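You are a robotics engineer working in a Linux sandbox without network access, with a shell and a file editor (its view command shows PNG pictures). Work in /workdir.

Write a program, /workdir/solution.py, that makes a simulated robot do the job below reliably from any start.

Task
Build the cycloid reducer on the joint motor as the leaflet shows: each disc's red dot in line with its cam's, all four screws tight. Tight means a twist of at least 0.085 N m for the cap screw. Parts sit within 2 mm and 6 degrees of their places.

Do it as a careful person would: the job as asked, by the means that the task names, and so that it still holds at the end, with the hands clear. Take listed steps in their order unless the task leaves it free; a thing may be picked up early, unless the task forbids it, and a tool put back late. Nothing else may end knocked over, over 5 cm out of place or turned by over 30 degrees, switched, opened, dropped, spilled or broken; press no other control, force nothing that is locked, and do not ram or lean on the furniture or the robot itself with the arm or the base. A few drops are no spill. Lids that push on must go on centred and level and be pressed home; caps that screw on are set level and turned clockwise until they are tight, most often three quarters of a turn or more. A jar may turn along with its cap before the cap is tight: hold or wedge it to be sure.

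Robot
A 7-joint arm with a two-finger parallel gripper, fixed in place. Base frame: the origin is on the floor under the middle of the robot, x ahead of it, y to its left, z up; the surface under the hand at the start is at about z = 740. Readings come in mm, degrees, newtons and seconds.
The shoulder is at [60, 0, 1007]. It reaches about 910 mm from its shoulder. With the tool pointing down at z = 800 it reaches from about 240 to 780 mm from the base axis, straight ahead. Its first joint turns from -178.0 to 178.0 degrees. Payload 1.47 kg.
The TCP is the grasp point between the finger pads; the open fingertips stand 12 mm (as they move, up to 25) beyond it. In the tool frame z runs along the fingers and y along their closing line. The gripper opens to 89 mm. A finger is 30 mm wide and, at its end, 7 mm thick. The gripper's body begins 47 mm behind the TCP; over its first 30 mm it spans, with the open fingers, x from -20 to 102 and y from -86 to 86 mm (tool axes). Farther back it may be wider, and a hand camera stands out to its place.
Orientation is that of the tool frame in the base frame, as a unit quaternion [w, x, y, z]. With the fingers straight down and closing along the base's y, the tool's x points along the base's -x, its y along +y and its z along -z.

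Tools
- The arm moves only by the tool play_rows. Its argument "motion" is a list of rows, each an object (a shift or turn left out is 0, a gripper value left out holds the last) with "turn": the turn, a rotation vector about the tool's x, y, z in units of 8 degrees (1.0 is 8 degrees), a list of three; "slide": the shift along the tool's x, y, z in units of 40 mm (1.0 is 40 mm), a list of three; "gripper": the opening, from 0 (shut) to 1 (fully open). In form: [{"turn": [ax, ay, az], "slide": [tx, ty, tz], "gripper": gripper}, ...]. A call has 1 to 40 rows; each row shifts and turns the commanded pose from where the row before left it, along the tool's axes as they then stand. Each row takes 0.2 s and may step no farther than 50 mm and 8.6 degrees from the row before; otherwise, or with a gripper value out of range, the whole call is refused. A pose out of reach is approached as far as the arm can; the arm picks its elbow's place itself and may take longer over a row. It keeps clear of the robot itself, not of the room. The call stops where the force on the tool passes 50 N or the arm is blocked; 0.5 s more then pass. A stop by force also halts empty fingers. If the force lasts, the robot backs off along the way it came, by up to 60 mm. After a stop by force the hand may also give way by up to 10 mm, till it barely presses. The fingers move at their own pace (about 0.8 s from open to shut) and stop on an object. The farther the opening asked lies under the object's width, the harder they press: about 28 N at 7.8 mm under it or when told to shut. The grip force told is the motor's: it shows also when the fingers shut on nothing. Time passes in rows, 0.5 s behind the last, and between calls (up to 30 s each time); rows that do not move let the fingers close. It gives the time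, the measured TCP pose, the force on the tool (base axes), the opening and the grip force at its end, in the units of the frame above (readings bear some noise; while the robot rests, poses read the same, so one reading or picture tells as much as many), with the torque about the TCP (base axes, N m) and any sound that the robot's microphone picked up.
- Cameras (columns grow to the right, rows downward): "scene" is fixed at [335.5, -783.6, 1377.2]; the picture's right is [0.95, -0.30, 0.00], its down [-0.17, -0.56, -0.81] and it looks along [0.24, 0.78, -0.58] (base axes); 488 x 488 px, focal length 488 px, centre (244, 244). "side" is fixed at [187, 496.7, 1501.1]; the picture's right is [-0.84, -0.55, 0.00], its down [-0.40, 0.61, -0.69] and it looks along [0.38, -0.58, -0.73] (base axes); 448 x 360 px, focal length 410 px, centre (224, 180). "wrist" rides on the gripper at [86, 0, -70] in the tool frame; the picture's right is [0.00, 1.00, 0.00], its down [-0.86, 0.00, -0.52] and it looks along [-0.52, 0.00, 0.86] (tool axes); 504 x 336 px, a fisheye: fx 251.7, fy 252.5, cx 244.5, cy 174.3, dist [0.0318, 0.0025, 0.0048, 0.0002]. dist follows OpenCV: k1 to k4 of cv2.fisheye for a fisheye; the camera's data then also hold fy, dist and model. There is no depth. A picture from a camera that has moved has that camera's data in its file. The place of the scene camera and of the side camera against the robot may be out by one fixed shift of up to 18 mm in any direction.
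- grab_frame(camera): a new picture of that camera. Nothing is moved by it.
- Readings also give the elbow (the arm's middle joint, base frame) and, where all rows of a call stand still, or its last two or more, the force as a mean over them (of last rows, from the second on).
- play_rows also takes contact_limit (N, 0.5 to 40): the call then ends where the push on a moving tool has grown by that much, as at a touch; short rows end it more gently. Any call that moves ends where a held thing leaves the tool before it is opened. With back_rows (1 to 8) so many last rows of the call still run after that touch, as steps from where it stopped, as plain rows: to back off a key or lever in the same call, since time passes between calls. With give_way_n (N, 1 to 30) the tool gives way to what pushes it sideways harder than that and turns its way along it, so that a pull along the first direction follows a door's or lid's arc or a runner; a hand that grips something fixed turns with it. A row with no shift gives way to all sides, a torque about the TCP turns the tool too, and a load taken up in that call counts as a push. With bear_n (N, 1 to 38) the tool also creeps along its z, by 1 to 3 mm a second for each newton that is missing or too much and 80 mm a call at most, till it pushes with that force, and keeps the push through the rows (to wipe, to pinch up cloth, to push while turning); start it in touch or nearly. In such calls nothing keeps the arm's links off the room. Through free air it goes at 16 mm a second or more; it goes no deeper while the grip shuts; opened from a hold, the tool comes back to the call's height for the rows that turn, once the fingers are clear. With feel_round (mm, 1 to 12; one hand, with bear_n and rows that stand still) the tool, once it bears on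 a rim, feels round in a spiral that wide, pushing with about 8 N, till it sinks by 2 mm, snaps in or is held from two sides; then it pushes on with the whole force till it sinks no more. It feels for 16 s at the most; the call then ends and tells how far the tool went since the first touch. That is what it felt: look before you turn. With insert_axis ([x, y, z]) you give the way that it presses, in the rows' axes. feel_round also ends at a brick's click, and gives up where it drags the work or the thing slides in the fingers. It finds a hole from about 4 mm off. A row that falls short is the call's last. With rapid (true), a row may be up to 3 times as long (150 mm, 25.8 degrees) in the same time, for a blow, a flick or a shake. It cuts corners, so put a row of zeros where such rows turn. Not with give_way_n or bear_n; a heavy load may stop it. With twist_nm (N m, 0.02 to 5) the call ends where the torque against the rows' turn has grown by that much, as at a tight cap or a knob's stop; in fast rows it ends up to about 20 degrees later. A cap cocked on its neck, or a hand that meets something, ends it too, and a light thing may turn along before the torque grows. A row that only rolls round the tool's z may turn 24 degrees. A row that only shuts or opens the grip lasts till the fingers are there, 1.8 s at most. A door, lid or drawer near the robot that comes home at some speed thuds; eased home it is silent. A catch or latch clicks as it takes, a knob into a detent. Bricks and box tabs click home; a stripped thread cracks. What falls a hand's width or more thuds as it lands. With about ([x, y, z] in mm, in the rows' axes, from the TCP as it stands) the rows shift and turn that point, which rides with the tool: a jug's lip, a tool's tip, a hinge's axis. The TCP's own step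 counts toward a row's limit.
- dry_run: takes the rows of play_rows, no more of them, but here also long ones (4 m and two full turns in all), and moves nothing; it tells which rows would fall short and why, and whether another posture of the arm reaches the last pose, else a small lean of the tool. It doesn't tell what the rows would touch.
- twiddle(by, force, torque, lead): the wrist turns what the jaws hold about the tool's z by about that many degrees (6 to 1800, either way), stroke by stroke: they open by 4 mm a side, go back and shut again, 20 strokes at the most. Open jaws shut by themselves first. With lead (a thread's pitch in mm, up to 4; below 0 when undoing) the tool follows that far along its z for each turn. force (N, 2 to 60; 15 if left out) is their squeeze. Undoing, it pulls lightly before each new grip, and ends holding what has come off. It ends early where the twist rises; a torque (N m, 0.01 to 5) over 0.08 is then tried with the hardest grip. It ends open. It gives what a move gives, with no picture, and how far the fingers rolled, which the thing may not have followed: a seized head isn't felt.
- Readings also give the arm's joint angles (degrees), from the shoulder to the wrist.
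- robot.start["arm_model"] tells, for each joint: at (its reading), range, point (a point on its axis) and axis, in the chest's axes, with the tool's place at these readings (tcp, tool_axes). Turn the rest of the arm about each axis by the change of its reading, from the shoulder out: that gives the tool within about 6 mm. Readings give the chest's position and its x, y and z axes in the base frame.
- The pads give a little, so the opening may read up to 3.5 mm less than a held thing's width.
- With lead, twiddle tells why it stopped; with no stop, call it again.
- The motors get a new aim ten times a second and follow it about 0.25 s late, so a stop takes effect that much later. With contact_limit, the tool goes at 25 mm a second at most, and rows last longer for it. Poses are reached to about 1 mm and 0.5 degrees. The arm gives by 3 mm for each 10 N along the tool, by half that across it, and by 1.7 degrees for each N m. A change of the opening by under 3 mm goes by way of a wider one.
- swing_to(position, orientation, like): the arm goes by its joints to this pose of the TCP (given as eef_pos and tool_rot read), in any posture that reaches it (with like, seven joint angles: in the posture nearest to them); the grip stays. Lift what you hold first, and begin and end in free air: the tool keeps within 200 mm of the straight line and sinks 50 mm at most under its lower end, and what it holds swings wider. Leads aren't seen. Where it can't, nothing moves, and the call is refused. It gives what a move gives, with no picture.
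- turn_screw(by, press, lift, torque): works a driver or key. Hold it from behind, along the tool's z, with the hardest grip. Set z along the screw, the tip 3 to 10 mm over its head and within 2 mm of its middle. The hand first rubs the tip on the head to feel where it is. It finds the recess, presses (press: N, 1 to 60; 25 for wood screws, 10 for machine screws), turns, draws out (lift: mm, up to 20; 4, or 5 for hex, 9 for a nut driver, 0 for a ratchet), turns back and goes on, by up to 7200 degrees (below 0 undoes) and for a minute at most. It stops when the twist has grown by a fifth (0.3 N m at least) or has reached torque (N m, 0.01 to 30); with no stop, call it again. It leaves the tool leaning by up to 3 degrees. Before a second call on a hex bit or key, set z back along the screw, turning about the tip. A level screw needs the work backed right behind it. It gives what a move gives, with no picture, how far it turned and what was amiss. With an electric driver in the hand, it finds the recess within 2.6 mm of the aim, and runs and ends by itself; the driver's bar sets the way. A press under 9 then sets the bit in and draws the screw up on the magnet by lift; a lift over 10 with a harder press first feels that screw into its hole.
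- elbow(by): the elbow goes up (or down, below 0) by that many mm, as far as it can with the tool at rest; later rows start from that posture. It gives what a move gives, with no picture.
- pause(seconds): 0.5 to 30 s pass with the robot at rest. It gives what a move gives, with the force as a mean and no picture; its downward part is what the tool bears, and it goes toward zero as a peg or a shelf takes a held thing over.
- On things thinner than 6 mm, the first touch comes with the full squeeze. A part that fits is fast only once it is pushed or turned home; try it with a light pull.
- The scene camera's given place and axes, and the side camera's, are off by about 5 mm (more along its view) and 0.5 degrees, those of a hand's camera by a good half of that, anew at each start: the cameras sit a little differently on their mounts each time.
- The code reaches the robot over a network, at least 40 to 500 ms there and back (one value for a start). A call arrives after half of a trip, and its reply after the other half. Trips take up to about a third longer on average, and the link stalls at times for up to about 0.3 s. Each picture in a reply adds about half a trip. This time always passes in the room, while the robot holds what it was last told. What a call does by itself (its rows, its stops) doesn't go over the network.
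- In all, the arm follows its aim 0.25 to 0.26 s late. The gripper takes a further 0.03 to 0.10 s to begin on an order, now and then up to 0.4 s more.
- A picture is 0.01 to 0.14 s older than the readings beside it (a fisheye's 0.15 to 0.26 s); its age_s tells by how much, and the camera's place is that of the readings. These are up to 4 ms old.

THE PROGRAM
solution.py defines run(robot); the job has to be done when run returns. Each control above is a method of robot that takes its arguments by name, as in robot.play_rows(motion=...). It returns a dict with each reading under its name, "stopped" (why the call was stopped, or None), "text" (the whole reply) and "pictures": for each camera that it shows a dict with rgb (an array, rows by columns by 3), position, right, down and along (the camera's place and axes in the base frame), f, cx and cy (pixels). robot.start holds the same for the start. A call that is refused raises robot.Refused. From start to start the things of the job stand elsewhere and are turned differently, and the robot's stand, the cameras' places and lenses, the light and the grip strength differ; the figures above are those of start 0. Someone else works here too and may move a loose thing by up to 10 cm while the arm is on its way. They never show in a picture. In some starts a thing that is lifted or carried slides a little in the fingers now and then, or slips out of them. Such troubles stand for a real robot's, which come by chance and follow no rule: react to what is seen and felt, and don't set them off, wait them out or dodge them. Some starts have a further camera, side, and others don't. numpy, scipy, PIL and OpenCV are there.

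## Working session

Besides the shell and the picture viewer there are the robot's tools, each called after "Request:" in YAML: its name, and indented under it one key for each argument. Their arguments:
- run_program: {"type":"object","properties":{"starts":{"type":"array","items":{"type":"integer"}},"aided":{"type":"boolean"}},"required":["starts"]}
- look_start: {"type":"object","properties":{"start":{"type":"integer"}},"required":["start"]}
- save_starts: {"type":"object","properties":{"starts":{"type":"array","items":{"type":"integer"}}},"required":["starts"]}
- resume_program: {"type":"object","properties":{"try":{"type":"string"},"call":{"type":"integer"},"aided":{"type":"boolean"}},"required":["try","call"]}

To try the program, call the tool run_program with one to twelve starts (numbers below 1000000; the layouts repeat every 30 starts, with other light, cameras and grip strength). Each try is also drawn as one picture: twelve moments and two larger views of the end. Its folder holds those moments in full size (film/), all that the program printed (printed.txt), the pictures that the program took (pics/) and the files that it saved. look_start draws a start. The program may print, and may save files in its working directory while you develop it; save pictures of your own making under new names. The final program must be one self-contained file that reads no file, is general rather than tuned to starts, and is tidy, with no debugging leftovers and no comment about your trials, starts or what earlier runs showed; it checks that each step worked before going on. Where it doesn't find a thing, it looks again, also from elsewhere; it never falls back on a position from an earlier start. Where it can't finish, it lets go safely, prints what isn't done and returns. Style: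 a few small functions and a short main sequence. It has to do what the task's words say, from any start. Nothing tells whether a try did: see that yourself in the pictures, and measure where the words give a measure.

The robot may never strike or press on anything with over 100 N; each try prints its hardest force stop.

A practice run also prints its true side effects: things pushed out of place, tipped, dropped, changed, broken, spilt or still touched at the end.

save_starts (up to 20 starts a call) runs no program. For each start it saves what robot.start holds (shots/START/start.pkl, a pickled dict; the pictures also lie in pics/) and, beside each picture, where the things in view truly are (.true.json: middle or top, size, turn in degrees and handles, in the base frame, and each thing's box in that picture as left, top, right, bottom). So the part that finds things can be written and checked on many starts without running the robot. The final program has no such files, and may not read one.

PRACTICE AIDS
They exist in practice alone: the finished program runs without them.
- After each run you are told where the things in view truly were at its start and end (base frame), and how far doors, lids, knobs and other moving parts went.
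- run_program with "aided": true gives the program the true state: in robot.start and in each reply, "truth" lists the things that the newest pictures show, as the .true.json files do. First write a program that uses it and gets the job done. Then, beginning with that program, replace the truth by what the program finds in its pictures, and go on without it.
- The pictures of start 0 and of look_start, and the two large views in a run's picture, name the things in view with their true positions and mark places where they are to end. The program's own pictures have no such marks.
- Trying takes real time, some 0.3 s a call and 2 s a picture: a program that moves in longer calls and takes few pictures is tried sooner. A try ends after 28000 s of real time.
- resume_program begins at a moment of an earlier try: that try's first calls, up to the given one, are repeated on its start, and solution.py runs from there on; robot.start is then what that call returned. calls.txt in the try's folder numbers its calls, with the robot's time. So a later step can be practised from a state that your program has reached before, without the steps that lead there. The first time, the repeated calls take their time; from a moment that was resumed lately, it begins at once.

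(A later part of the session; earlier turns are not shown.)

Request:
run_program:
  starts: [91,92,93,94,95,96,97,98,99,100,105,113]
  aided: true

```text
start 91: the program ran to its end; ended at 2250 s after 1200 calls; force stops 1, the hardest at 50 N; side effects: none; picture: runs/019_start91/film.png
truly, at the start (base frame, mm): brass cam middle [175.0, 600.0, 745.0], turned 102.0 degrees; cycloid disc middle [233.0, 267.0, 745.0], turned -40.0 degrees; black cam middle [282.0, 680.0, 745.0], turned 156.0 degrees; cycloid disc middle [-31.0, 533.0, 745.0], turned 120.0 degrees; steel roller middle [359.0, 556.0, 762.0], turned -152.0 degrees; steel roller middle [332.0, 250.0, 762.0], turned 133.0 degrees; steel roller middle [279.0, 316.0, 762.0], turned -149.0 degrees; steel roller middle [109.0, 398.0, 762.0], turned -28.0 degrees; steel roller middle [223.0, 634.0, 762.0], turned 170.0 degrees; steel roller middle [251.0, 437.0, 762.0], turned -81.0 degrees; steel roller middle [109.0, 634.0, 762.0], turned -17.0 degrees; steel roller middle [484.0, 421.0, 762.0], turned -155.0 degrees; output flange middle [607.0, 65.0, 767.0], turned -16.0 degrees; ball bearing middle [425.0, 494.0, 745.0], turned 97.0 degrees; reducer cover middle [533.0, 312.0, 767.0], turned -44.0 degrees; cap screw middle [503.0, 125.0, 772.0], turned -45.0 degrees
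truly, at the end (base frame, mm): brass cam middle [339.0, 379.0, 807.0], turned -45.0 degrees; cycloid disc middle [337.0, 381.0, 818.0], turned 136.0 degrees; black cam middle [336.0, 381.0, 818.0], turned -46.0 degrees; cycloid disc middle [338.0, 379.0, 807.0], turned -45.0 degrees; steel roller middle [312.0, 404.0, 814.0], turned -168.0 degrees; steel roller middle [337.0, 415.0, 814.0], turned 94.0 degrees; steel roller middle [362.0, 404.0, 814.0], turned -74.0 degrees; steel roller middle [372.0, 380.0, 814.0], turned -18.0 degrees; steel roller middle [303.0, 380.0, 814.0], turned 180.0 degrees; steel roller middle [313.0, 355.0, 814.0], turned -67.0 degrees; steel roller middle [338.0, 345.0, 814.0], turned 121.0 degrees; steel roller middle [362.0, 355.0, 814.0], turned -150.0 degrees; output flange middle [338.0, 380.0, 831.0], turned 45.0 degrees; ball bearing middle [338.0, 380.0, 840.0], turned 101.0 degrees; reducer cover middle [338.0, 380.0, 829.0], turned -46.0 degrees; cap screw middle [240.0, 500.0, 744.0], turned -37.0 degrees
Trying again: the grip missed the disc.
Trying again: the grip missed the disc.
Trying again: the roller slipped out of the fingers.
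Trying again: the roller slipped out of the fingers.
Trying again: the screw did not go in.
Trying again: the screw did not go in.
Not finished: no screw was found. Not done: screw, screw

start 92: the program ran to its end; ended at 2334 s after 1170 calls; force stops 0; side effects: none; picture: runs/019_start92/film.png
truly, at the start (base frame, mm): brass cam middle [550.0, 217.0, 745.0], turned 31.0 degrees; cycloid disc middle [343.0, 713.0, 745.0], turned 24.0 degrees; black cam middle [281.0, 204.0, 745.0], turned -57.0 degrees; cycloid disc middle [479.0, 546.0, 745.0], turned 7.0 degrees; steel roller middle [495.0, 359.0, 762.0], turned -43.0 degrees; steel roller middle [239.0, 380.0, 762.0], turned -149.0 degrees; steel roller middle [541.0, 433.0, 762.0], turned -40.0 degrees; steel roller middle [297.0, 344.0, 762.0], turned 119.0 degrees; steel roller middle [498.0, 463.0, 762.0], turned 121.0 degrees; steel roller middle [501.0, 298.0, 762.0], turned -134.0 degrees; steel roller middle [583.0, 495.0, 762.0], turned 8.0 degrees; steel roller middle [550.0, 579.0, 762.0], turned -177.0 degrees; output flange middle [571.0, 276.0, 767.0], turned -88.0 degrees; ball bearing middle [352.0, 201.0, 745.0], turned 6.0 degrees; reducer cover middle [506.0, 74.0, 767.0], turned 3.0 degrees; cap screw middle [344.0, 33.0, 772.0], turned -90.0 degrees
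truly, at the end (base frame, mm): brass cam middle [407.0, 328.0, 807.0], turned -90.0 degrees; cycloid disc middle [407.0, 331.0, 818.0], turned 92.0 degrees; black cam middle [407.0, 332.0, 818.0], turned -90.0 degrees; cycloid disc middle [407.0, 329.0, 807.0], turned -90.0 degrees; steel roller middle [407.0, 365.0, 814.0], turned -75.0 degrees; steel roller middle [432.0, 354.0, 814.0], turned 106.0 degrees; steel roller middle [432.0, 305.0, 814.0], turned -34.0 degrees; steel roller middle [442.0, 330.0, 814.0], turned 179.0 degrees; steel roller middle [407.0, 295.0, 814.0], turned 72.0 degrees; steel roller middle [461.0, 350.0, 754.0], turned -178.0 degrees; steel roller middle [372.0, 330.0, 814.0], turned 69.0 degrees; steel roller middle [382.0, 355.0, 814.0], turned 168.0 degrees; output flange middle [571.0, 276.0, 767.0], turned -88.0 degrees; ball bearing middle [352.0, 201.0, 745.0], turned 6.0 degrees; reducer cover middle [506.0, 74.0, 767.0], turned 3.0 degrees; cap screw middle [344.0, 33.0, 772.0], turned -90.0 degrees
Trying again: the disc slipped out of the fingers.
Trying again: the roller slipped out of the fingers.
Trying again: the fingers did not get down beside the lying roller.
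Trying again: the fingers did not get down beside the lying roller.
Trying again: the fingers did not get down beside the roller.
Trying again: the fingers did not get down beside the lying roller.
Trying again: the fingers did not get down beside the roller.
Trying again: the fingers did not get down beside the lying roller.
Not finished: the roller could not be fitted. Not done: roller, flange, bearing, cover, screw, screw, screw, screw

start 93: the program ran to its end; ended at 324 s after 233 calls; force stops 0; side effects: none; picture: runs/019_start93/film.png
truly, at the start (base frame, mm): brass cam middle [311.0, 683.0, 745.0], turned 114.0 degrees; cycloid disc middle [413.0, 563.0, 745.0], turned -114.0 degrees; black cam middle [403.0, 743.0, 745.0], turned 37.0 degrees; cycloid disc middle [172.0, 706.0, 745.0], turned 79.0 degrees; steel roller middle [429.0, 282.0, 762.0], turned -144.0 degrees; steel roller middle [389.0, 336.0, 762.0], turned 179.0 degrees; steel roller middle [401.0, 268.0, 762.0], turned -121.0 degrees; steel roller middle [329.0, 346.0, 762.0], turned -146.0 degrees; steel roller middle [343.0, 306.0, 762.0], turned 132.0 degrees; steel roller middle [337.0, 650.0, 762.0], turned -69.0 degrees; steel roller middle [491.0, 325.0, 762.0], turned 162.0 degrees; steel roller middle [245.0, 618.0, 762.0], turned -123.0 degrees; output flange middle [479.0, 214.0, 767.0], turned 74.0 degrees; ball bearing middle [602.0, 519.0, 745.0], turned 87.0 degrees; reducer cover middle [600.0, 350.0, 767.0], turned 111.0 degrees; cap screw middle [609.0, 161.0, 772.0], turned -45.0 degrees
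truly, at the end (base frame, mm): brass cam middle [444.0, 414.0, 807.0], turned -45.0 degrees; cycloid disc middle [443.0, 414.0, 807.0], turned -46.0 degrees; black cam middle [403.0, 743.0, 745.0], turned 37.0 degrees; cycloid disc middle [172.0, 706.0, 745.0], turned 79.0 degrees; steel roller middle [429.0, 282.0, 762.0], turned -144.0 degrees; steel roller middle [389.0, 336.0, 762.0], turned 179.0 degrees; steel roller middle [401.0, 268.0, 762.0], turned -121.0 degrees; steel roller middle [329.0, 346.0, 762.0], turned -146.0 degrees; steel roller middle [343.0, 306.0, 762.0], turned 132.0 degrees; steel roller middle [337.0, 650.0, 762.0], turned -69.0 degrees; steel roller middle [491.0, 325.0, 762.0], turned 162.0 degrees; steel roller middle [245.0, 618.0, 762.0], turned -123.0 degrees; output flange middle [479.0, 214.0, 767.0], turned 74.0 degrees; ball bearing middle [602.0, 519.0, 745.0], turned 87.0 degrees; reducer cover middle [600.0, 350.0, 767.0], turned 111.0 degrees; cap screw middle [609.0, 161.0, 772.0], turned -45.0 degrees
Not finished: the disc does not sit right. Not done: disc, black cam, disc, roller, roller, roller, roller, roller, roller, roller, roller, flange, bearing, cover, screw, screw, screw, screw

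start 94: the program ran to its end; ended at 1079 s after 605 calls; force stops 0; side effects: none; picture: runs/019_start94/film.png
truly, at the start (base frame, mm): brass cam middle [439.0, 204.0, 745.0], turned -11.0 degrees; cycloid disc middle [636.0, 144.0, 745.0], turned -166.0 degrees; black cam middle [527.0, 12.0, 745.0], turned 7.0 degrees; cycloid disc middle [457.0, -45.0, 745.0], turned 26.0 degrees; steel roller middle [502.0, 235.0, 766.0], turned 91.0 degrees; steel roller middle [756.0, 164.0, 762.0], turned 25.0 degrees; steel roller middle [605.0, 306.0, 762.0], turned 123.0 degrees; steel roller middle [626.0, 40.0, 762.0], turned 121.0 degrees; steel roller middle [463.0, 267.0, 762.0], turned 107.0 degrees; steel roller middle [678.0, 260.0, 762.0], turned -108.0 degrees; steel roller middle [599.0, 258.0, 762.0], turned 95.0 degrees; steel roller middle [702.0, 73.0, 762.0], turned 114.0 degrees; output flange middle [552.0, -219.0, 767.0], turned -73.0 degrees; ball bearing middle [444.0, -240.0, 745.0], turned 34.0 degrees; reducer cover middle [678.0, -213.0, 767.0], turned 32.0 degrees; cap screw middle [544.0, -367.0, 772.0], turned -90.0 degrees
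truly, at the end (base frame, mm): brass cam middle [607.0, -72.0, 807.0], turned -90.0 degrees; cycloid disc middle [607.0, -71.0, 807.0], turned -88.0 degrees; black cam middle [607.0, -68.0, 818.0], turned -91.0 degrees; cycloid disc middle [607.0, -69.0, 818.0], turned 89.0 degrees; steel roller middle [632.0, -45.0, 814.0], turned 12.0 degrees; steel roller middle [632.0, -95.0, 814.0], turned 70.0 degrees; steel roller middle [607.0, -105.0, 814.0], turned 94.0 degrees; steel roller middle [572.0, -70.0, 814.0], turned -18.0 degrees; steel roller middle [582.0, -95.0, 814.0], turned 32.0 degrees; steel roller middle [642.0, -70.0, 814.0], turned 142.0 degrees; steel roller middle [582.0, -45.0, 814.0], turned 110.0 degrees; steel roller middle [607.0, -35.0, 814.0], turned 104.0 degrees; output flange middle [607.0, -70.0, 831.0], turned -90.0 degrees; ball bearing middle [608.0, -70.0, 840.0], turned 57.0 degrees; reducer cover middle [678.0, -213.0, 767.0], turned 32.0 degrees; cap screw middle [544.0, -367.0, 772.0], turned -90.0 degrees
Not finished: no cover was found. Not done: cover, screw, screw, screw, screw

start 95: the program ran to its end; ended at 1817 s after 830 calls; force stops 0; side effects: none; picture: runs/019_start95/film.png
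truly, at the start (base frame, mm): brass cam middle [748.0, -187.0, 745.0], turned 179.0 degrees; cycloid disc middle [518.0, -21.0, 745.0], turned 179.0 degrees; black cam middle [804.0, -163.0, 745.0], turned -161.0 degrees; cycloid disc middle [747.0, 32.0, 745.0], turned 123.0 degrees; steel roller middle [604.0, 258.0, 746.0], turned -179.0 degrees; steel roller middle [665.0, 299.0, 762.0], turned 9.0 degrees; steel roller middle [483.0, 32.0, 762.0], turned -93.0 degrees; steel roller middle [499.0, -106.0, 762.0], turned 16.0 degrees; steel roller middle [667.0, 15.0, 762.0], turned -97.0 degrees; steel roller middle [641.0, 346.0, 762.0], turned 167.0 degrees; steel roller middle [743.0, 325.0, 762.0], turned 66.0 degrees; steel roller middle [494.0, 291.0, 762.0], turned 77.0 degrees; output flange middle [787.0, -339.0, 767.0], turned 66.0 degrees; ball bearing middle [787.0, -72.0, 745.0], turned 52.0 degrees; reducer cover middle [510.0, -457.0, 767.0], turned 168.0 degrees; cap screw middle [594.0, -367.0, 772.0], turned -90.0 degrees
truly, at the end (base frame, mm): brass cam middle [657.0, -72.0, 807.0], turned -90.0 degrees; cycloid disc middle [657.0, -69.0, 818.0], turned 90.0 degrees; black cam middle [657.0, -68.0, 818.0], turned -91.0 degrees; cycloid disc middle [657.0, -71.0, 807.0], turned -91.0 degrees; steel roller middle [632.0, -95.0, 814.0], turned -29.0 degrees; steel roller middle [657.0, -105.0, 814.0], turned -21.0 degrees; steel roller middle [622.0, -70.0, 814.0], turned 176.0 degrees; steel roller middle [657.0, -35.0, 814.0], turned 26.0 degrees; steel roller middle [692.0, -70.0, 814.0], turned 47.0 degrees; steel roller middle [681.0, -45.0, 814.0], turned 1.0 degrees; steel roller middle [632.0, -45.0, 814.0], turned 92.0 degrees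; output flange middle [657.0, -70.0, 831.0], turned 89.0 degrees; ball bearing middle [657.0, -70.0, 840.0], turned 16.0 degrees; reducer cover middle [658.0, -70.0, 829.0], turned 179.0 degrees; cap screw middle [694.0, -108.0, 823.0], turned -13.0 degrees; cap screw middle [620.0, -33.0, 823.0], turned -5.0 degrees
Trying again: the grip missed the black cam.
The reducer is built.

start 96: the program ran to its end; ended at 301 s after 211 calls; force stops 0; side effects: none; picture: runs/019_start96/film.png
truly, at the start (base frame, mm): brass cam middle [264.0, 279.0, 745.0], turned -38.0 degrees; cycloid disc middle [-15.0, 605.0, 745.0], turned 6.0 degrees; black cam middle [528.0, 293.0, 745.0], turned -59.0 degrees; cycloid disc middle [211.0, 571.0, 745.0], turned -138.0 degrees; steel roller middle [259.0, 510.0, 762.0], turned 155.0 degrees; steel roller middle [244.0, 344.0, 762.0], turned 76.0 degrees; steel roller middle [455.0, 325.0, 762.0], turned 159.0 degrees; steel roller middle [303.0, 484.0, 762.0], turned -63.0 degrees; steel roller middle [314.0, 719.0, 762.0], turned -67.0 degrees; steel roller middle [278.0, 317.0, 762.0], turned -152.0 degrees; steel roller middle [267.0, 650.0, 762.0], turned 29.0 degrees; steel roller middle [370.0, 461.0, 762.0], turned 175.0 degrees; output flange middle [340.0, 234.0, 767.0], turned 4.0 degrees; ball bearing middle [412.0, 295.0, 745.0], turned -145.0 degrees; reducer cover middle [492.0, 409.0, 767.0], turned -58.0 degrees; cap screw middle [503.0, 125.0, 772.0], turned -45.0 degrees
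truly, at the end (base frame, mm): brass cam middle [338.0, 378.0, 807.0], turned -48.0 degrees; cycloid disc middle [-15.0, 605.0, 745.0], turned 6.0 degrees; black cam middle [528.0, 293.0, 745.0], turned -59.0 degrees; cycloid disc middle [337.0, 379.0, 807.0], turned -44.0 degrees; steel roller middle [259.0, 510.0, 762.0], turned 155.0 degrees; steel roller middle [244.0, 344.0, 762.0], turned 76.0 degrees; steel roller middle [455.0, 325.0, 762.0], turned 159.0 degrees; steel roller middle [303.0, 484.0, 762.0], turned -63.0 degrees; steel roller middle [314.0, 719.0, 762.0], turned -67.0 degrees; steel roller middle [278.0, 317.0, 762.0], turned -152.0 degrees; steel roller middle [267.0, 650.0, 762.0], turned 29.0 degrees; steel roller middle [370.0, 461.0, 762.0], turned 175.0 degrees; output flange middle [340.0, 234.0, 767.0], turned 4.0 degrees; ball bearing middle [412.0, 295.0, 745.0], turned -145.0 degrees; reducer cover middle [492.0, 409.0, 767.0], turned -58.0 degrees; cap screw middle [503.0, 125.0, 772.0], turned -45.0 degrees
Not finished: the disc does not sit right. Not done: disc, black cam, disc, roller, roller, roller, roller, roller, roller, roller, roller, flange, bearing, cover, screw, screw, screw, screw

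start 97: the program ran to its end; ended at 429 s after 288 calls; force stops 0; side effects: none; picture: runs/019_start97/film.png
truly, at the start (base frame, mm): brass cam middle [384.0, 160.0, 745.0], turned -94.0 degrees; cycloid disc middle [637.0, -161.0, 745.0], turned -33.0 degrees; black cam middle [538.0, -277.0, 745.0], turned 76.0 degrees; cycloid disc middle [400.0, 296.0, 745.0], turned 121.0 degrees; steel roller middle [597.0, 16.0, 746.0], turned 167.0 degrees; steel roller middle [582.0, 56.0, 746.0], turned 16.0 degrees; steel roller middle [379.0, 46.0, 762.0], turned 77.0 degrees; steel roller middle [491.0, 264.0, 762.0], turned -59.0 degrees; steel roller middle [573.0, 309.0, 762.0], turned 79.0 degrees; steel roller middle [640.0, 94.0, 762.0], turned 7.0 degrees; steel roller middle [576.0, 212.0, 762.0], turned -146.0 degrees; steel roller middle [658.0, 138.0, 762.0], turned -148.0 degrees; output flange middle [416.0, -220.0, 767.0], turned -146.0 degrees; ball bearing middle [433.0, -451.0, 745.0], turned 25.0 degrees; reducer cover middle [414.0, -56.0, 767.0], turned 4.0 degrees; cap screw middle [494.0, -367.0, 772.0], turned -90.0 degrees
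truly, at the end (base frame, mm): brass cam middle [557.0, -72.0, 807.0], turned -90.0 degrees; cycloid disc middle [557.0, -71.0, 807.0], turned -90.0 degrees; black cam middle [557.0, -68.0, 818.0], turned -90.0 degrees; cycloid disc middle [557.0, -69.0, 818.0], turned 85.0 degrees; steel roller middle [597.0, 16.0, 746.0], turned 167.0 degrees; steel roller middle [582.0, 56.0, 746.0], turned 16.0 degrees; steel roller middle [379.0, 46.0, 762.0], turned 77.0 degrees; steel roller middle [491.0, 264.0, 762.0], turned -59.0 degrees; steel roller middle [573.0, 309.0, 762.0], turned 79.0 degrees; steel roller middle [640.0, 94.0, 762.0], turned 7.0 degrees; steel roller middle [576.0, 212.0, 762.0], turned -146.0 degrees; steel roller middle [658.0, 138.0, 762.0], turned -148.0 degrees; output flange middle [416.0, -220.0, 767.0], turned -146.0 degrees; ball bearing middle [433.0, -451.0, 745.0], turned 25.0 degrees; reducer cover middle [414.0, -56.0, 767.0], turned 4.0 degrees; cap screw middle [494.0, -367.0, 772.0], turned -90.0 degrees
Trying again: the disc slipped out of the fingers.
Not finished: no disc was found. Not done: disc, roller, roller, roller, roller, roller, roller, roller, roller, flange, bearing, cover, screw, screw, screw, screw

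start 98: the program ran to its end; ended at 922 s after 553 calls; force stops 0; side effects: none; picture: runs/019_start98/film.png
truly, at the start (base frame, mm): brass cam middle [781.0, -93.0, 745.0], turned 150.0 degrees; cycloid disc middle [646.0, 174.0, 745.0], turned -28.0 degrees; black cam middle [711.0, 30.0, 745.0], turned 24.0 degrees; cycloid disc middle [799.0, 249.0, 745.0], turned -179.0 degrees; steel roller middle [446.0, 223.0, 762.0], turned 85.0 degrees; steel roller middle [587.0, 256.0, 762.0], turned -172.0 degrees; steel roller middle [451.0, -143.0, 762.0], turned -153.0 degrees; steel roller middle [710.0, -58.0, 762.0], turned -160.0 degrees; steel roller middle [437.0, 72.0, 762.0], turned -164.0 degrees; steel roller middle [426.0, 104.0, 762.0], turned -15.0 degrees; steel roller middle [746.0, 42.0, 762.0], turned 11.0 degrees; steel roller middle [440.0, 176.0, 762.0], turned -155.0 degrees; output flange middle [486.0, -93.0, 767.0], turned 0.0 degrees; ball bearing middle [487.0, -2.0, 745.0], turned 12.0 degrees; reducer cover middle [701.0, -202.0, 767.0], turned -14.0 degrees; cap screw middle [544.0, -367.0, 772.0], turned -90.0 degrees
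truly, at the end (base frame, mm): 
Trying again: the disc slipped out of the fingers.
Trying again: the grip missed the disc.
Trying again: the grip missed the disc.
Trying again: the grip missed the disc.
Trying again: the grip missed the disc.
Trying again: the grip missed the disc.
Trying again: the grip missed the disc.
Not finished: the disc could not be fitted. Not done: disc, roller, roller, roller, roller, roller, roller, roller, roller, flange, bearing, cover, screw, screw, screw, screw

start 99: the program ran to its end; ended at 1042 s after 673 calls; force stops 0; side effects: cy roller5 on the floor; picture: runs/019_start99/film.png
truly, at the start (base frame, mm): brass cam middle [499.0, 423.0, 745.0], turned -70.0 degrees; cycloid disc middle [-10.0, 562.0, 745.0], turned -52.0 degrees; black cam middle [327.0, 218.0, 745.0], turned -123.0 degrees; cycloid disc middle [114.0, 609.0, 745.0], turned -3.0 degrees; steel roller middle [119.0, 750.0, 762.0], turned 132.0 degrees; steel roller middle [275.0, 479.0, 762.0], turned 14.0 degrees; steel roller middle [261.0, 301.0, 762.0], turned -104.0 degrees; steel roller middle [303.0, 277.0, 762.0], turned -53.0 degrees; steel roller middle [235.0, 405.0, 762.0], turned -22.0 degrees; steel roller middle [208.0, 365.0, 762.0], turned -47.0 degrees; steel roller middle [256.0, 207.0, 762.0], turned -60.0 degrees; steel roller middle [243.0, 570.0, 762.0], turned 155.0 degrees; output flange middle [398.0, 178.0, 767.0], turned 36.0 degrees; ball bearing middle [312.0, 592.0, 745.0], turned -22.0 degrees; reducer cover middle [496.0, 255.0, 767.0], turned -17.0 degrees; cap screw middle [503.0, 125.0, 772.0], turned -45.0 degrees
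truly, at the end (base frame, mm): brass cam middle [339.0, 379.0, 807.0], turned -45.0 degrees; cycloid disc middle [337.0, 381.0, 818.0], turned 134.0 degrees; black cam middle [336.0, 381.0, 818.0], turned -46.0 degrees; cycloid disc middle [338.0, 380.0, 807.0], turned -46.0 degrees; steel roller middle [302.0, 380.0, 814.0], turned 124.0 degrees; steel roller middle [312.0, 405.0, 814.0], turned -13.0 degrees; steel roller middle [372.0, 380.0, 814.0], turned -95.0 degrees; steel roller middle [312.0, 355.0, 814.0], turned 42.0 degrees; steel roller middle [362.0, 405.0, 814.0], turned -28.0 degrees; steel roller middle [195.0, 341.0, 6.0], turned 147.0 degrees; steel roller middle [256.0, 207.0, 762.0], turned -60.0 degrees; steel roller middle [362.0, 355.0, 814.0], turned 129.0 degrees; output flange middle [398.0, 178.0, 767.0], turned 36.0 degrees; ball bearing middle [312.0, 592.0, 745.0], turned -22.0 degrees; reducer cover middle [496.0, 255.0, 767.0], turned -17.0 degrees; cap screw middle [503.0, 125.0, 772.0], turned -45.0 degrees
Trying again: the roller slipped out of the fingers.
Trying again: the fingers did not get down beside the lying roller.
Trying again: the fingers did not get down beside the lying roller.
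Trying again: the fingers did not get down beside the lying roller.
Trying again: a part is out of reach.
Trying again: a part is out of reach.
Trying again: a part is out of reach.
Not finished: the roller could not be fitted. Not done: roller, roller, flange, bearing, cover, screw, screw, screw, screw

start 100: the program ran to its end; ended at 530 s after 377 calls; force stops 0; side effects: none; picture: runs/019_start100/film.png
truly, at the start (base frame, mm): brass cam middle [536.0, -114.0, 745.0], turned -82.0 degrees; cycloid disc middle [825.0, 124.0, 745.0], turned 43.0 degrees; black cam middle [684.0, 40.0, 745.0], turned 59.0 degrees; cycloid disc middle [789.0, 251.0, 745.0], turned 157.0 degrees; steel roller middle [548.0, 22.0, 746.0], turned 0.0 degrees; steel roller middle [513.0, 265.0, 762.0], turned -105.0 degrees; steel roller middle [693.0, 151.0, 762.0], turned 6.0 degrees; steel roller middle [707.0, 239.0, 762.0], turned 116.0 degrees; steel roller middle [541.0, -47.0, 762.0], turned -108.0 degrees; steel roller middle [798.0, -161.0, 762.0], turned -105.0 degrees; steel roller middle [513.0, 20.0, 762.0], turned 151.0 degrees; steel roller middle [492.0, 190.0, 762.0], turned -171.0 degrees; output flange middle [596.0, -205.0, 767.0], turned 114.0 degrees; ball bearing middle [502.0, -248.0, 745.0], turned 113.0 degrees; reducer cover middle [716.0, -200.0, 767.0], turned -75.0 degrees; cap screw middle [594.0, -367.0, 772.0], turned -90.0 degrees
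truly, at the end (base frame, mm): brass cam middle [657.0, -72.0, 807.0], turned -90.0 degrees; cycloid disc middle [810.0, 119.0, 745.0], turned 43.0 degrees; black cam middle [684.0, 40.0, 745.0], turned 59.0 degrees; cycloid disc middle [839.0, 269.0, 745.0], turned 157.0 degrees; steel roller middle [548.0, 22.0, 746.0], turned 0.0 degrees; steel roller middle [513.0, 265.0, 762.0], turned -105.0 degrees; steel roller middle [693.0, 151.0, 762.0], turned 6.0 degrees; steel roller middle [707.0, 239.0, 762.0], turned 116.0 degrees; steel roller middle [541.0, -47.0, 762.0], turned -108.0 degrees; steel roller middle [798.0, -161.0, 762.0], turned -105.0 degrees; steel roller middle [513.0, 20.0, 762.0], turned 151.0 degrees; steel roller middle [492.0, 190.0, 762.0], turned -171.0 degrees; output flange middle [596.0, -205.0, 767.0], turned 114.0 degrees; ball bearing middle [502.0, -248.0, 745.0], turned 113.0 degrees; reducer cover middle [716.0, -200.0, 767.0], turned -75.0 degrees; cap screw middle [594.0, -367.0, 772.0], turned -90.0 degrees
Trying again: the grip missed the disc.
Trying again: the grip missed the disc.
Trying again: the grip missed the disc.
Trying again: the grip missed the disc.
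Trying again: the grip missed the disc.
Trying again: the grip missed the disc.
Not finished: the disc could not be fitted. Not done: disc, black cam, disc, roller, roller, roller, roller, roller, roller, roller, roller, flange, bearing, cover, screw, screw, screw, screw

start 105: the program ran to its end; ended at 1071 s after 587 calls; force stops 0; side effects: none; picture: runs/019_start105/film.png
truly, at the start (base frame, mm): brass cam middle [462.0, 295.0, 745.0], turned 52.0 degrees; cycloid disc middle [749.0, 135.0, 745.0], turned -136.0 degrees; black cam middle [764.0, -188.0, 745.0], turned -97.0 degrees; cycloid disc middle [641.0, 68.0, 745.0], turned -62.0 degrees; steel roller middle [647.0, 235.0, 762.0], turned -131.0 degrees; steel roller middle [586.0, 306.0, 762.0], turned -125.0 degrees; steel roller middle [408.0, -39.0, 762.0], turned -84.0 degrees; steel roller middle [734.0, 3.0, 762.0], turned -153.0 degrees; steel roller middle [771.0, -14.0, 762.0], turned -54.0 degrees; steel roller middle [647.0, -221.0, 762.0], turned -21.0 degrees; steel roller middle [624.0, 0.0, 762.0], turned 53.0 degrees; steel roller middle [459.0, 57.0, 762.0], turned -39.0 degrees; output flange middle [497.0, -28.0, 767.0], turned 46.0 degrees; ball bearing middle [534.0, -209.0, 745.0], turned 130.0 degrees; reducer cover middle [704.0, -310.0, 767.0], turned -99.0 degrees; cap screw middle [544.0, -367.0, 772.0], turned -90.0 degrees
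truly, at the end (base frame, mm): cycloid disc middle [607.0, -69.0, 818.0], turned 90.0 degrees; black cam middle [607.0, -68.0, 818.0], turned -90.0 degrees; cycloid disc middle [607.0, -71.0, 807.0], turned -89.0 degrees; steel roller middle [642.0, -70.0, 814.0], turned 120.0 degrees; steel roller middle [607.0, -35.0, 814.0], turned -154.0 degrees; steel roller middle [408.0, -39.0, 762.0], turned -84.0 degrees; steel roller middle [632.0, -95.0, 814.0], turned -107.0 degrees; steel roller middle [582.0, -45.0, 814.0], turned -19.0 degrees; steel roller middle [607.0, -105.0, 814.0], turned 0.0 degrees; steel roller middle [632.0, -45.0, 814.0], turned -72.0 degrees; steel roller middle [572.0, -70.0, 814.0], turned -140.0 degrees; output flange middle [497.0, -28.0, 767.0], turned 46.0 degrees; ball bearing middle [534.0, -209.0, 745.0], turned 130.0 degrees; reducer cover middle [704.0, -310.0, 767.0], turned -99.0 degrees; cap screw middle [544.0, -367.0, 772.0], turned -90.0 degrees; cap screw middle [544.0, -323.0, 772.0], turned -90.0 degrees
Trying again: the grip missed the roller.
Not finished: no roller was found. Not done: roller, flange, bearing, cover, screw, screw, screw, screw

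start 113: the program ran to its end; ended at 1955 s after 984 calls; force stops 0; side effects: none; picture: runs/019_start113/film.png
truly, at the start (base frame, mm): brass cam middle [172.0, 778.0, 745.0], turned -36.0 degrees; cycloid disc middle [426.0, 514.0, 745.0], turned -134.0 degrees; black cam middle [388.0, 653.0, 745.0], turned -105.0 degrees; cycloid disc middle [215.0, 644.0, 745.0], turned 70.0 degrees; steel roller middle [281.0, 680.0, 762.0], turned 58.0 degrees; steel roller middle [83.0, 457.0, 762.0], turned 101.0 degrees; steel roller middle [96.0, 667.0, 762.0], turned 152.0 degrees; steel roller middle [523.0, 539.0, 762.0], turned 129.0 degrees; steel roller middle [249.0, 403.0, 762.0], turned 129.0 degrees; steel roller middle [336.0, 202.0, 762.0], turned -68.0 degrees; steel roller middle [409.0, 609.0, 762.0], turned 46.0 degrees; steel roller middle [456.0, 328.0, 762.0], turned 121.0 degrees; output flange middle [150.0, 396.0, 767.0], turned -6.0 degrees; ball bearing middle [285.0, 587.0, 745.0], turned 21.0 degrees; reducer cover middle [548.0, 311.0, 767.0], turned -37.0 degrees; cap screw middle [538.0, 161.0, 772.0], turned -45.0 degrees
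truly, at the end (base frame, mm): brass cam middle [374.0, 414.0, 807.0], turned -45.0 degrees; cycloid disc middle [373.0, 415.0, 807.0], turned -44.0 degrees; black cam middle [371.0, 417.0, 818.0], turned -45.0 degrees; cycloid disc middle [372.0, 416.0, 818.0], turned 134.0 degrees; steel roller middle [407.0, 415.0, 814.0], turned 87.0 degrees; steel roller middle [372.0, 380.0, 814.0], turned 11.0 degrees; steel roller middle [348.0, 440.0, 814.0], turned 107.0 degrees; steel roller middle [397.0, 440.0, 814.0], turned -146.0 degrees; steel roller middle [338.0, 415.0, 814.0], turned 159.0 degrees; steel roller middle [372.0, 450.0, 814.0], turned -108.0 degrees; steel roller middle [348.0, 391.0, 814.0], turned 121.0 degrees; steel roller middle [397.0, 390.0, 814.0], turned 155.0 degrees; output flange middle [373.0, 415.0, 831.0], turned -46.0 degrees; ball bearing middle [373.0, 415.0, 840.0], turned 5.0 degrees; reducer cover middle [373.0, 415.0, 829.0], turned -44.0 degrees; cap screw middle [319.0, 415.0, 823.0], turned 52.0 degrees
Trying again: the grip missed the disc.
Trying again: the grip missed the disc.
Trying again: the grip missed the disc.
Trying again: the grip missed the disc.
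Trying again: the fingers did not get down beside the flange.
The reducer is built.
```

```bash
cd /workdir; for s in 93 96; do echo == $s; grep -E "seated|!" runs/019_start$s/log.txt | cut -c1-170; done; for s in 91 92 97 98 99; do echo == $s; grep -A2 -B3 -E "SLIP [a-z]* \[" runs/019_start$s/log.txt | cut -c1-330; done; grep -h sound runs/019*/log.txt | head
```

```text
== 93
 164.9 #110   seated [0.1 -0.2] -46.1 shot 32 true [0.4 0.6 807.0] -45.0 0 (802.0 812.0)
 164.9 #110   seated [0.1 -0.2] -46.1 shot 32 true [0.4 0.6 807.0] -45.0 0 (802.0 812.0)
 210.1 #143   seated [-0.5 0.2] -44.5 shot 37 true [-1.6 1.6 807.0] -44.0 0 (802.0 812.0)
 210.1 #143   seated [0.3 0.1] -49.3 shot 37 true [-0.6 0.6 807.0] -45.0 0 (802.0 812.0)
 233.0 #160   seated [-0.2 -0.3] -43.9 shot 38 true [-1.6 1.6 807.0] -45.0 0 (802.0 812.0)
 233.0 #160   seated [0.6 -0.2] -48.6 shot 38 true [-0.6 0.6 807.0] -45.0 0 (802.0 812.0)
 257.9 #180   seated [-0.4 0.2] -45.4 shot 39 true [-1.6 1.6 807.0] -45.0 0 (802.0 812.0)
 257.9 #180   seated [0.0 0.7] -49.9 shot 39 true [-0.6 0.6 807.0] -45.0 0 (802.0 812.0)
 282.8 #200   seated [-0.6 0.3] -44.8 shot 40 true [-1.6 1.6 807.0] -45.0 0 (802.0 812.0)
 282.8 #200   seated [0.3 0.5] -50.7 shot 40 true [-0.6 0.6 807.0] -45.0 0 (802.0 812.0)
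 308.1 #220   seated [-0.3 0.2] -44.9 shot 41 true [-1.6 1.6 807.0] -45.0 0 (802.0 812.0)
 308.1 #220   seated [0.6 -0.1] -50.1 shot 41 true [-0.6 0.6 807.0] -45.0 0 (802.0 812.0)
 321.1 #231 ! fit Stuck('the disc does not sit right')
== 96
 121.9 #82   seated [0.1 -0.3] -46.9 shot 29 true [0.2 0.1 807.0] -46.0 0 (802.0 812.0)
 121.9 #82   seated [0.1 -0.3] -46.9 shot 29 true [0.2 0.1 807.0] -46.0 0 (802.0 812.0)
 176.3 #121   seated [-0.8 -0.1] -45.8 shot 34 true [-1.8 1.1 807.0] -45.0 0 (802.0 812.0)
 176.3 #121   seated [-0.0 0.1] -51.3 shot 34 true [-0.8 0.1 807.0] -47.0 0 (802.0 813.0)
 203.5 #141   seated [-0.5 -0.2] -44.8 shot 35 true [-1.8 1.1 807.0] -44.0 0 (802.0 812.0)
 203.5 #141   seated [0.3 0.1] -50.4 shot 35 true [-0.8 1.1 807.0] -45.0 0 (802.0 812.0)
 231.2 #161   seated [-0.5 -0.1] -43.9 shot 36 true [-1.8 1.1 807.0] -44.0 0 (802.0 812.0)
 231.2 #161   seated [0.4 0.6] -52.7 shot 36 true [-0.8 1.1 807.0] -45.0 0 (802.0 812.0)
 259.0 #181   seated [-0.4 0.5] -46.2 shot 37 true [-1.8 2.1 807.0] -46.0 0 (802.0 812.0)
 259.0 #181   seated [0.1 0.5] -49.2 shot 37 true [-0.8 1.1 807.0] -45.0 0 (802.0 812.0)
 286.6 #201   seated [-0.5 -0.2] -44.8 shot 38 true [-1.8 1.1 807.0] -44.0 0 (802.0 812.0)
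 286.6 #201   seated [-0.1 0.5] -51.3 shot 38 true [-0.8 0.1 807.0] -46.0 0 (802.0 812.0)
 298.5 #209 ! fit Stuck('the disc does not sit right')
== 91
 823.8 #533   held (roller [1.6 0.0 58.2] -90.3 0) w 12.0 [58.0 50.0 39.0 82.0 -34.0 60.0 14.0]
 823.8 #534     play_rows {} [109.8 633.2 927.6] F [-0.6 -0.5 -0.7] w 0.0  stopped in row 3: the held thing left the tool; the commanded pose is now the measured one
 825.8 #535     play_rows {} [109.8 633.1 927.5] F [0.3 -0.4 0.3] w 0.0  stopped in row 1: the held thing left the tool; the commanded pose is now the measured one
 826.7 #535 SLIP roller [109.8 633.1 927.5] fit
 826.7 #536 SLIP truth (((312.0 404.0 814.0) -168.0 0) ((332.0 250.0 762.0) 133.0 0) ((362.0 404.0 814.0) -74.0 0) ((372.0 380.0 814.0) -18.0 0) ((302.0 380.0 814.0) 180.0 0) ((313.0 355.0 814.0) -67.0 0) ((92.0 628.0 746.0) -65.0 90) ((362.0 355.0 814.0) -150.0 0))
 830.5 #538   unwind [48.0 -15.0 2.0 122.0 0.0 73.0 -0.0]
--
 989.3 #637   held (roller [-0.4 -0.0 58.1] -79.7 0) w 11.8 [67.0 39.0 14.0 92.0 -11.0 51.0 5.0]
 990.8 #639     sound heard: thud
 990.8 #639     play_rows {} [277.1 450.4 926.8] F [0.9 -0.3 0.0] w 0.0  stopped in row 8: the held thing left the tool; the commanded pose is now the measured one
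 994.5 #640 SLIP roller [274.2 451.9 926.6] fit
 994.5 #641 SLIP truth (((312.0 404.0 814.0) -168.0 0) ((337.0 415.0 814.0) 94.0 0) ((362.0 404.0 814.0) -74.0 0) ((372.0 380.0 814.0) -18.0 0) ((302.0 380.0 814.0) 180.0 0) ((313.0 355.0 814.0) -67.0 0) ((179.0 553.0 746.0) -100.0 90) ((362.0 355.0 814.0) -150.0 0))
 997.7 #643   unwind [48.0 -15.0 1.0 122.0 0.0 73.0 0.0]
== 92
 399.2 #206     free [428.8 484.2 762.5] F [0.0 0.0 0.4]
 403.2 #208   held (disc [-0.1 0.5 22.8] -39.1 0) w 59.2 [45.0 42.0 9.0 93.0 -8.0 46.0 11.0]
 403.2 #209     play_rows {} [426.4 484.0 892.6] F [-0.5 -0.1 0.3] w 0.0  stopped in row 3: the held thing left the tool; the commanded pose is now the measured one
 408.4 #210 SLIP disc [426.4 483.9 892.5] fit
 408.4 #211 SLIP truth (((423.0 488.0 745.0) 8.0 0) ((407.0 330.0 807.0) -90.0 0))
 414.4 #213   unwind [29.0 -15.0 3.0 122.0 1.0 73.0 -1.0]
--
 900.7 #464   held (roller [-0.7 -0.0 57.5] -0.1 0) w 12.1 [42.0 26.0 -9.0 113.0 6.0 42.0 30.0]
 902.3 #466     sound heard: thud
 902.3 #466     play_rows {} [390.2 354.6 927.6] F [0.3 1.4 0.0] w 0.0  stopped in row 6: the held thing left the tool; the commanded pose is now the measured one
 906.6 #467 SLIP roller [391.1 353.6 927.7] fit
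 906.6 #468 SLIP truth (((407.0 365.0 814.0) -75.0 0) ((239.0 380.0 762.0) -149.0 0) ((432.0 305.0 814.0) -34.0 0) ((442.0 330.0 814.0) 179.0 0) ((407.0 295.0 814.0) 72.0 0) ((461.0 350.0 754.0) -178.0 90) ((372.0 330.0 814.0) 69.0 0) ((550.0 579.0 762.0) -177.0 0))
 911.4 #470   unwind [32.0 -15.0 -0.0 122.0 -0.0 73.0 0.0]
== 97
 244.8 #166     free [398.7 296.1 763.6] F [-0.4 0.3 0.2]
 247.8 #168   held (disc [0.1 -1.0 23.8] 91.1 0) w 59.1 [51.0 18.0 -10.0 133.0 6.0 29.0 6.0]
 251.9 #171     play_rows {} [553.1 -67.7 895.0] F [-0.1 0.0 0.0] w 0.0  stopped in row 1: the held thing left the tool; the commanded pose is now the measured one
 252.7 #171 SLIP disc [553.1 -67.7 895.0] fit
 252.7 #172 SLIP truth (((557.0 -71.0 807.0) -90.0 0) ((557.0 -69.0 818.0) 85.0 0))
 255.7 #174   unwind [-5.0 -15.0 0.0 122.0 0.0 73.0 0.0]
== 98
 214.3 #128   pose [516.2 315.0 767.0] rel 5 t 25 risk 0.00
 217.1 #130     sound heard: thud
 217.1 #130     play_rows {} [546.9 311.6 897.5] F [-1.2 2.1 -0.1] w 0.2  stopped in row 7: the held thing left the tool; the commanded pose is now the measured one
 221.0 #131 SLIP disc [549.5 308.8 897.6] set_down
 221.0 #132 SLIP truth (((646.0 174.0 745.0) -28.0 0) ((726.0 319.0 745.0) 152.0 180))
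 221.0 #132 ! set_down Mishap('the disc slipped out of the fingers')
== 99
 364.0 #250   held (roller [-0.2 0.0 58.6] -69.9 0) w 12.2 [48.0 4.0 20.0 144.0 -3.0 32.0 0.0]
 365.5 #252     sound heard: thud, thud
 365.5 #252     play_rows {} [209.2 365.6 925.6] F [-0.1 0.0 0.2] w 0.0  stopped in row 1: the held thing left the tool; the commanded pose is now the measured one
 366.4 #252 SLIP roller [209.2 365.6 925.6] fit
 366.4 #253 SLIP truth (((119.0 750.0 762.0) 132.0 0) ((275.0 479.0 762.0) 14.0 0) ((261.0 301.0 762.0) -104.0 0) ((303.0 277.0 762.0) -53.0 0) ((235.0 405.0 762.0) -22.0 0) ((195.0 341.0 6.0) 147.0 90) ((256.0 207.0 762.0) -60.0 0) ((362.0 355.0 814.0) 129.0 0))
 369.1 #255   unwind [54.0 -15.0 2.0 122.0 0.0 73.0 -0.0]
 990.8 #639     sound heard: thud
 902.3 #466     sound heard: thud
 217.1 #130     sound heard: thud
 365.5 #252     sound heard: thud, thud
```

```bash
cd /workdir && for s in 100 113 91 95; do echo == $s; grep -B6 -E "! pick" runs/019_start$s/log.txt | grep -v -E "free|round|unwind" | cut -c1-190 | head -24; done
```

```text
== 100
 119.2 #86 FIT brass_cam
 128.5 #94   find disc [824.9 125.1] 43.0 shot 32 true [0.1 -1.1 745.0] 43.0 0 (740.0 750.0)
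 128.5 #94   pose [833.3 127.8 767.3] rel 8 t 25 risk 0.00
 139.5 #102 ! pick Mishap('the grip missed the disc')
--
 176.6 #140 chart cov[716 -202]1.9 fla[597 -206]1.6 bea[503 -248]2.3 bla[684 40]1.9 dis[822 124]1.7 dis[789 253]1.6 lyi[548 22]1.5 rol[492 188]1.8 rol[542 -47]1.8 rol[515 265]1.8 rol[513 19]
 204.7 #147   find disc [821.0 124.0] 43.3 shot 53 true [-1.0 0.0 745.0] 43.0 0 (740.0 750.0)
 204.7 #147   pose [829.4 126.7 767.3] rel 8 t 25 risk 0.00
 218.5 #158 ! pick Mishap('the grip missed the disc')
--
 255.4 #196 chart cov[716 -200]1.9 fla[596 -208]1.6 bea[503 -248]2.3 bla[684 40]1.8 dis[819 122]1.7 dis[791 253]1.7 lyi[548 22]1.5 rol[492 190]1.8 rol[513 19]1.8 rol[515 265]1.8 rol[542 -46]
 281.8 #203   find disc [817.6 122.1] 42.8 shot 74 true [-1.6 -0.1 745.0] 43.0 0 (740.0 750.0)
 281.8 #203   pose [826.0 124.7 767.3] rel 8 t 25 risk 0.00
 293.8 #212 ! pick Mishap('the grip missed the disc')
--
 328.0 #250 chart cov[714 -200]1.9 fla[596 -206]1.6 bea[503 -248]2.4 bla[684 40]2.0 dis[791 251]1.7 dis[816 121]1.7 lyi[548 23]1.5 rol[513 20]1.8 rol[492 190]1.8 rol[542 -46]1.8 rol[708 238]
 352.0 #257   find disc [788.9 251.5] 156.8 shot 95 true [0.1 -0.5 745.0] 157.0 0 (740.0 750.0)
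 352.0 #257   pose [796.7 255.7 767.3] rel 9 t 25 risk 0.00
 364.6 #266 ! pick Mishap('the grip missed the disc')
--
 401.2 #304 chart cov[716 -200]1.9 fla[597 -206]1.5 bea[503 -248]2.3 bla[684 40]1.9 dis[816 122]1.7 dis[786 251]1.7 lyi[548 22]1.4 rol[492 188]1.8 rol[540 -47]1.8 rol[515 265]1.8 rol[515 20]
 432.4 #311   find disc [814.7 121.1] 43.1 shot 116 true [-1.7 -0.1 745.0] 43.0 0 (740.0 750.0)
 432.4 #311   pose [823.1 123.7 767.3] rel 8 t 25 risk 0.00
 444.1 #319 ! pick Mishap('the grip missed the disc')
== 113
 155.2 #106 FIT brass_cam
 165.0 #114   find disc [425.1 513.1] -133.6 shot 35 true [0.9 0.9 745.0] -134.0 0 (740.0 750.0)
 165.0 #114   pose [423.0 528.7 762.9] rel 42 t 0 risk 0.00
 179.3 #122 ! pick Mishap('the grip missed the disc')
--
 216.5 #160 chart cov[548 310]2.1 fla[150 397]1.8 bea[285 587]2.2 bla[386 652]1.7 dis[425 508]2.4 dis[215 646]2.1 rol[455 329]1.8 rol[96 667]1.8 rol[521 539]1.8 rol[281 680]1.8 rol[407 611]1
 247.2 #167   find disc [425.5 508.6] -133.3 shot 56 true [0.5 0.4 745.0] -134.0 0 (740.0 750.0)
 247.2 #167   pose [423.3 524.3 762.9] rel 43 t 0 risk 0.09
 265.0 #178 ! pick Mishap('the grip missed the disc')
--
 301.2 #216 chart cov[548 310]2.0 fla[149 397]1.8 bea[285 587]2.3 bla[389 650]1.8 dis[426 503]2.3 dis[215 646]2.1 rol[249 404]1.8 rol[455 328]1.8 rol[522 539]1.8 rol[98 665]1.8 rol[281 680]1
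 329.3 #223   find disc [425.9 504.1] -133.0 shot 77 true [1.1 0.9 745.0] -133.0 0 (740.0 750.0)
 329.3 #223   pose [436.7 515.7 762.9] rel -7 t 0 risk 0.48
 343.7 #232 ! pick Mishap('the grip missed the disc')
--
 379.5 #270 chart cov[548 311]2.3 fla[150 397]1.8 bea[285 587]2.2 bla[386 652]1.9 dis[422 500]2.4 dis[215 646]2.1 rol[455 328]1.8 rol[96 667]1.8 rol[281 680]1.8 rol[408 610]1.8 rol[522 539]1
 413.5 #277   find disc [422.4 501.5] -133.1 shot 98 true [0.6 0.5 745.0] -133.0 0 (740.0 750.0)
 413.5 #277   pose [420.1 517.1 762.9] rel 43 t 0 risk 0.78
 426.6 #286 ! pick Mishap('the grip missed the disc')
--
1026.4 #724 FIT roller
1034.9 #732   find flange [149.6 396.1] 0.0 shot 169 true [0.4 -0.1 767.0] -6.0 0 (740.0 795.0)
1034.9 #732   pose [149.6 396.1 802.9] rel 3 t 0 risk 0.00
1043.5 #741     touch [149.8 396.8 819.6] F [-0.5 -0.3 0.6]
== 91
 154.1 #95   find disc [233.7 266.4] -39.6 shot 32 true [-0.7 0.6 745.0] -40.0 0 (740.0 750.0)
 154.1 #95   pose [233.7 266.4 762.9] rel -58 t 0 risk 0.00
 163.1 #102     play_rows {} [233.5 265.7 765.3] F [0.1 0.4 0.1] w 13.3  stopped in row 1: the force on the tool passed its limit at 50 N (the readings are from af
 166.4 #103 ! pick Mishap('the grip missed the disc')
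--
 405.7 #252 FIT black_cam
 414.8 #260   find disc [290.5 202.2] -40.1 shot 66 true [-1.5 0.8 745.0] -41.0 0 (740.0 750.0)
 414.8 #260   pose [303.1 211.7 762.9] rel -4 t 0 risk 0.00
 427.4 #268 ! pick Mishap('the grip missed the disc')
== 95
 222.0 #143 FIT disc
 229.9 #151   find black_cam [804.5 -163.1] 19.7 shot 40 true [-0.5 0.1 745.0] -161.0 0 (740.0 750.0)
 229.9 #151   pose [804.8 -163.2 771.0] rel 2 t 25 risk 0.00
 243.2 #161 ! pick Mishap('the grip missed the black cam')
```

```bash
cd /workdir && echo == 94; tail -22 runs/019_start94/log.txt | cut -c1-260; grep chart runs/019_start94/log.txt | head -1 | cut -c1-500; echo == 105; grep chart runs/019_start105/log.txt | cut -c1-500;  grep -B7 -A3 "! pick" runs/019_start105/log.txt | cut -c1-200; tail -12 runs/019_start105/log.txt | cut -c1-200
```

```text
== 94
 865.8 #491   round [444.7 -239.3] shot 78 bea[0.0 0.0]2.4
 870.3 #494   find bearing [444.5 -240.2] 0.0 shot 80 true [-0.5 0.2 745.0] 34.0 0 (740.0 750.0)
 870.3 #494   pose [444.5 -240.2 767.3] rel 2 t 0 risk 0.00
 875.6 #498     free [444.6 -242.1 779.7] F [-0.1 0.1 -0.1]
 882.5 #503     free [443.6 -239.6 767.1] F [0.5 0.7 -0.8]
 886.0 #504   held (bearing [1.0 -0.0 27.2] 30.0 0) w 40.1 [-10.0 18.0 -21.0 132.0 12.0 31.0 -11.0]
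 889.8 #507     free [604.7 -70.3 888.7] F [0.4 0.2 -0.4]
 895.7 #512     touch [607.0 -69.9 862.7] F [-0.2 -0.5 0.6]
 899.9 #512   sink True [0.7 -0.1 1.0] rel 0
 902.8 #514 FIT bearing
 908.3 #519   round [677.2 -213.8] shot 81 scr[13.5 52.5]1.0
 912.7 #521   unwind [-4.0 -15.0 -0.0 122.0 -0.0 73.0 0.0]
 961.3 #557 sweep -4.0
 961.3 #557 chart cov[677 -214]2.0 scr[500 -367]1.5 scr[545 -365]1.5 scr[545 -323]1.4 scr[502 -322]1.4 scr[323 -235]1.1 scr[376 142]1.0
 992.4 #561   round [677.2 -213.8] shot 101 scr[13.5 52.5]1.0
 997.5 #563   unwind [-3.0 -15.0 -1.0 122.0 -0.0 73.0 0.0]
1047.2 #599 sweep -4.0
1047.2 #599 chart cov[677 -214]2.1 rol[482 394]1.3 rol[700 394]1.2 rol[710 394]1.2 rol[689 394]1.2 rol[679 394]1.1 rol[454 394]1.1 rol[464 394]1.1 rol[493 394]1.1 rol[433 394]1.1 rol[443 394]1.0 rol[572 394]1.0 scr[544 -367]1.6 scr[544 -323]1.5 scr[500 -367]1.
1073.8 #603   round [677.2 -213.8] shot 121 scr[13.5 52.5]1.0
1073.8 #603 ! find Stuck('no cover was found')
1073.8 #603 ! fit Stuck('no cover was found')
1078.3 #605 END
  83.9 #54 chart cov[677 -214]2.1 fla[553 -218]2.0 bea[445 -239]2.1 bra[440 205]4.6 bla[529 14]2.0 dis[635 143]2.7 dis[458 -44]2.1 rol[464 265]1.8 rol[605 305]1.8 rol[701 73]1.8 rol[599 256]1.8 rol[677 259]1.8 rol[626 40]1.8 rol[757 164]1.8 rol[503 235]1.3 rol[406 388]1.2 rol[418 403]1.1 rol[587 406]1.1 scr[544 -323]1.6 scr[545 -367]1.6 scr[500 -323]1.4 scr[502 -367]1.3 scr[286 -256]1.1 scr[235 232]1.1 scr[515 -536]1.0
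== 105
  84.7 #54 chart cov[702 -310]1.6 fla[498 -31]1.6 bea[534 -209]2.2 bra[462 290]1.8 bla[762 -188]2.2 dis[641 67]2.0 dis[749 134]1.9 rol[645 -221]1.8 rol[585 307]1.8 rol[647 235]1.8 rol[459 58]1.8 rol[734 2]1.8 rol[771 -14]1.8 rol[623 1]1.6 rol[408 -40]1.6 rol[552 -530]1.3 rol[531 -530]1.3 rol[587 -530]1.2 scr[543 -367]1.7 scr[500 -323]1.7 scr[543 -323]1.7 scr[500 -368]1.6 scr[611 -533]1.1 scr[626 -533]1.0 scr[650 -533]1.0
 855.4 #489 chart cov[702 -310]1.9 fla[498 -29]1.6 bea[534 -209]2.4 rol[407 -40]1.3 scr[500 -367]1.7 scr[545 -323]1.7 scr[543 -367]1.7 scr[500 -323]1.6 scr[260 208]1.0
 939.9 #531 chart cov[702 -310]1.4 fla[497 -29]1.6 bea[534 -209]2.2 rol[408 -38]1.1 scr[543 -368]1.7 scr[500 -367]1.7 scr[543 -323]1.7 scr[500 -323]1.6 scr[339 -178]1.1
1025.5 #573 chart cov[702 -310]1.6 fla[498 -29]1.6 bea[534 -209]2.2 rol[408 -38]1.6 rol[519 -530]1.4 rol[537 -530]1.3 rol[609 -530]1.2 rol[551 -530]1.2 rol[587 -530]1.1 rol[623 -530]1.1 rol[647 -530]1.1 rol[563 -530]1.1 scr[543 -367]1.7 scr[500 -323]1.7 scr[543 -325]1.7 scr[501 -367]1.6
 763.7 #428 FIT roller
 770.0 #433   round [408.3 -39.6] shot 74 
 776.8 #437   round [813.3 -174.6] shot 76 rol[-1.5 1.5]1.6 rol[0.0 18.0]1.2 rol[-3.0 -16.5]1.2
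 781.5 #440   find roller [812.1 -173.2] 0.0 shot 78 true [-180.1 78.2 814.0] -107.0 0 (792.0 836.0)
 781.5 #440   pose [809.8 -169.3 802.0] rel -47 t 35 risk 0.49
 788.4 #444     free [810.3 -169.0 817.7] F [-0.6 -0.8 -0.8]
 796.2 #449     free [809.5 -169.6 804.7] F [-1.9 -0.6 2.4]
 800.8 #451 ! pick Mishap('the grip missed the roller')
 806.8 #453   unwind [-1.0 -15.0 -0.0 122.0 0.0 73.0 -0.0]
 855.4 #489 sweep -1.5
 855.4 #489 chart cov[702 -310]1.9 fla[498 -29]1.6 bea[534 -209]2.4 rol[407 -40]1.3 scr[500 -367]1.7 scr[545 -323]1.7 scr[543 -367]1.7 scr[500 -323]1.6 scr[260 208]1.0
 939.9 #531 sweep -1.5
 939.9 #531 chart cov[702 -310]1.4 fla[497 -29]1.6 bea[534 -209]2.2 rol[408 -38]1.1 scr[543 -368]1.7 scr[500 -367]1.7 scr[543 -323]1.7 scr[500 -323]1.6 scr[339 -178]1.1
 970.8 #535   round [408.3 -38.1] shot 117 
 975.8 #537   unwind [-1.0 -16.0 -0.0 123.0 -0.0 73.0 0.0]
1025.5 #573 sweep -1.5
1025.5 #573 chart cov[702 -310]1.6 fla[498 -29]1.6 bea[534 -209]2.2 rol[408 -38]1.6 rol[519 -530]1.4 rol[537 -530]1.3 rol[609 -530]1.2 rol[551 -530]1.2 rol[587 -530]1.1 rol[623 -530]1.1 rol[647 -530]1
1052.8 #577   round [408.3 -38.1] shot 137 
1059.6 #581   round [519.3 -530.1] shot 139 rol[67.5 0.0]1.1
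1066.0 #585   round [609.3 -530.1] shot 141 
1066.0 #585 ! find Stuck('no roller was found')
1066.0 #585 ! fit Stuck('no roller was found')
1070.7 #587 END
```

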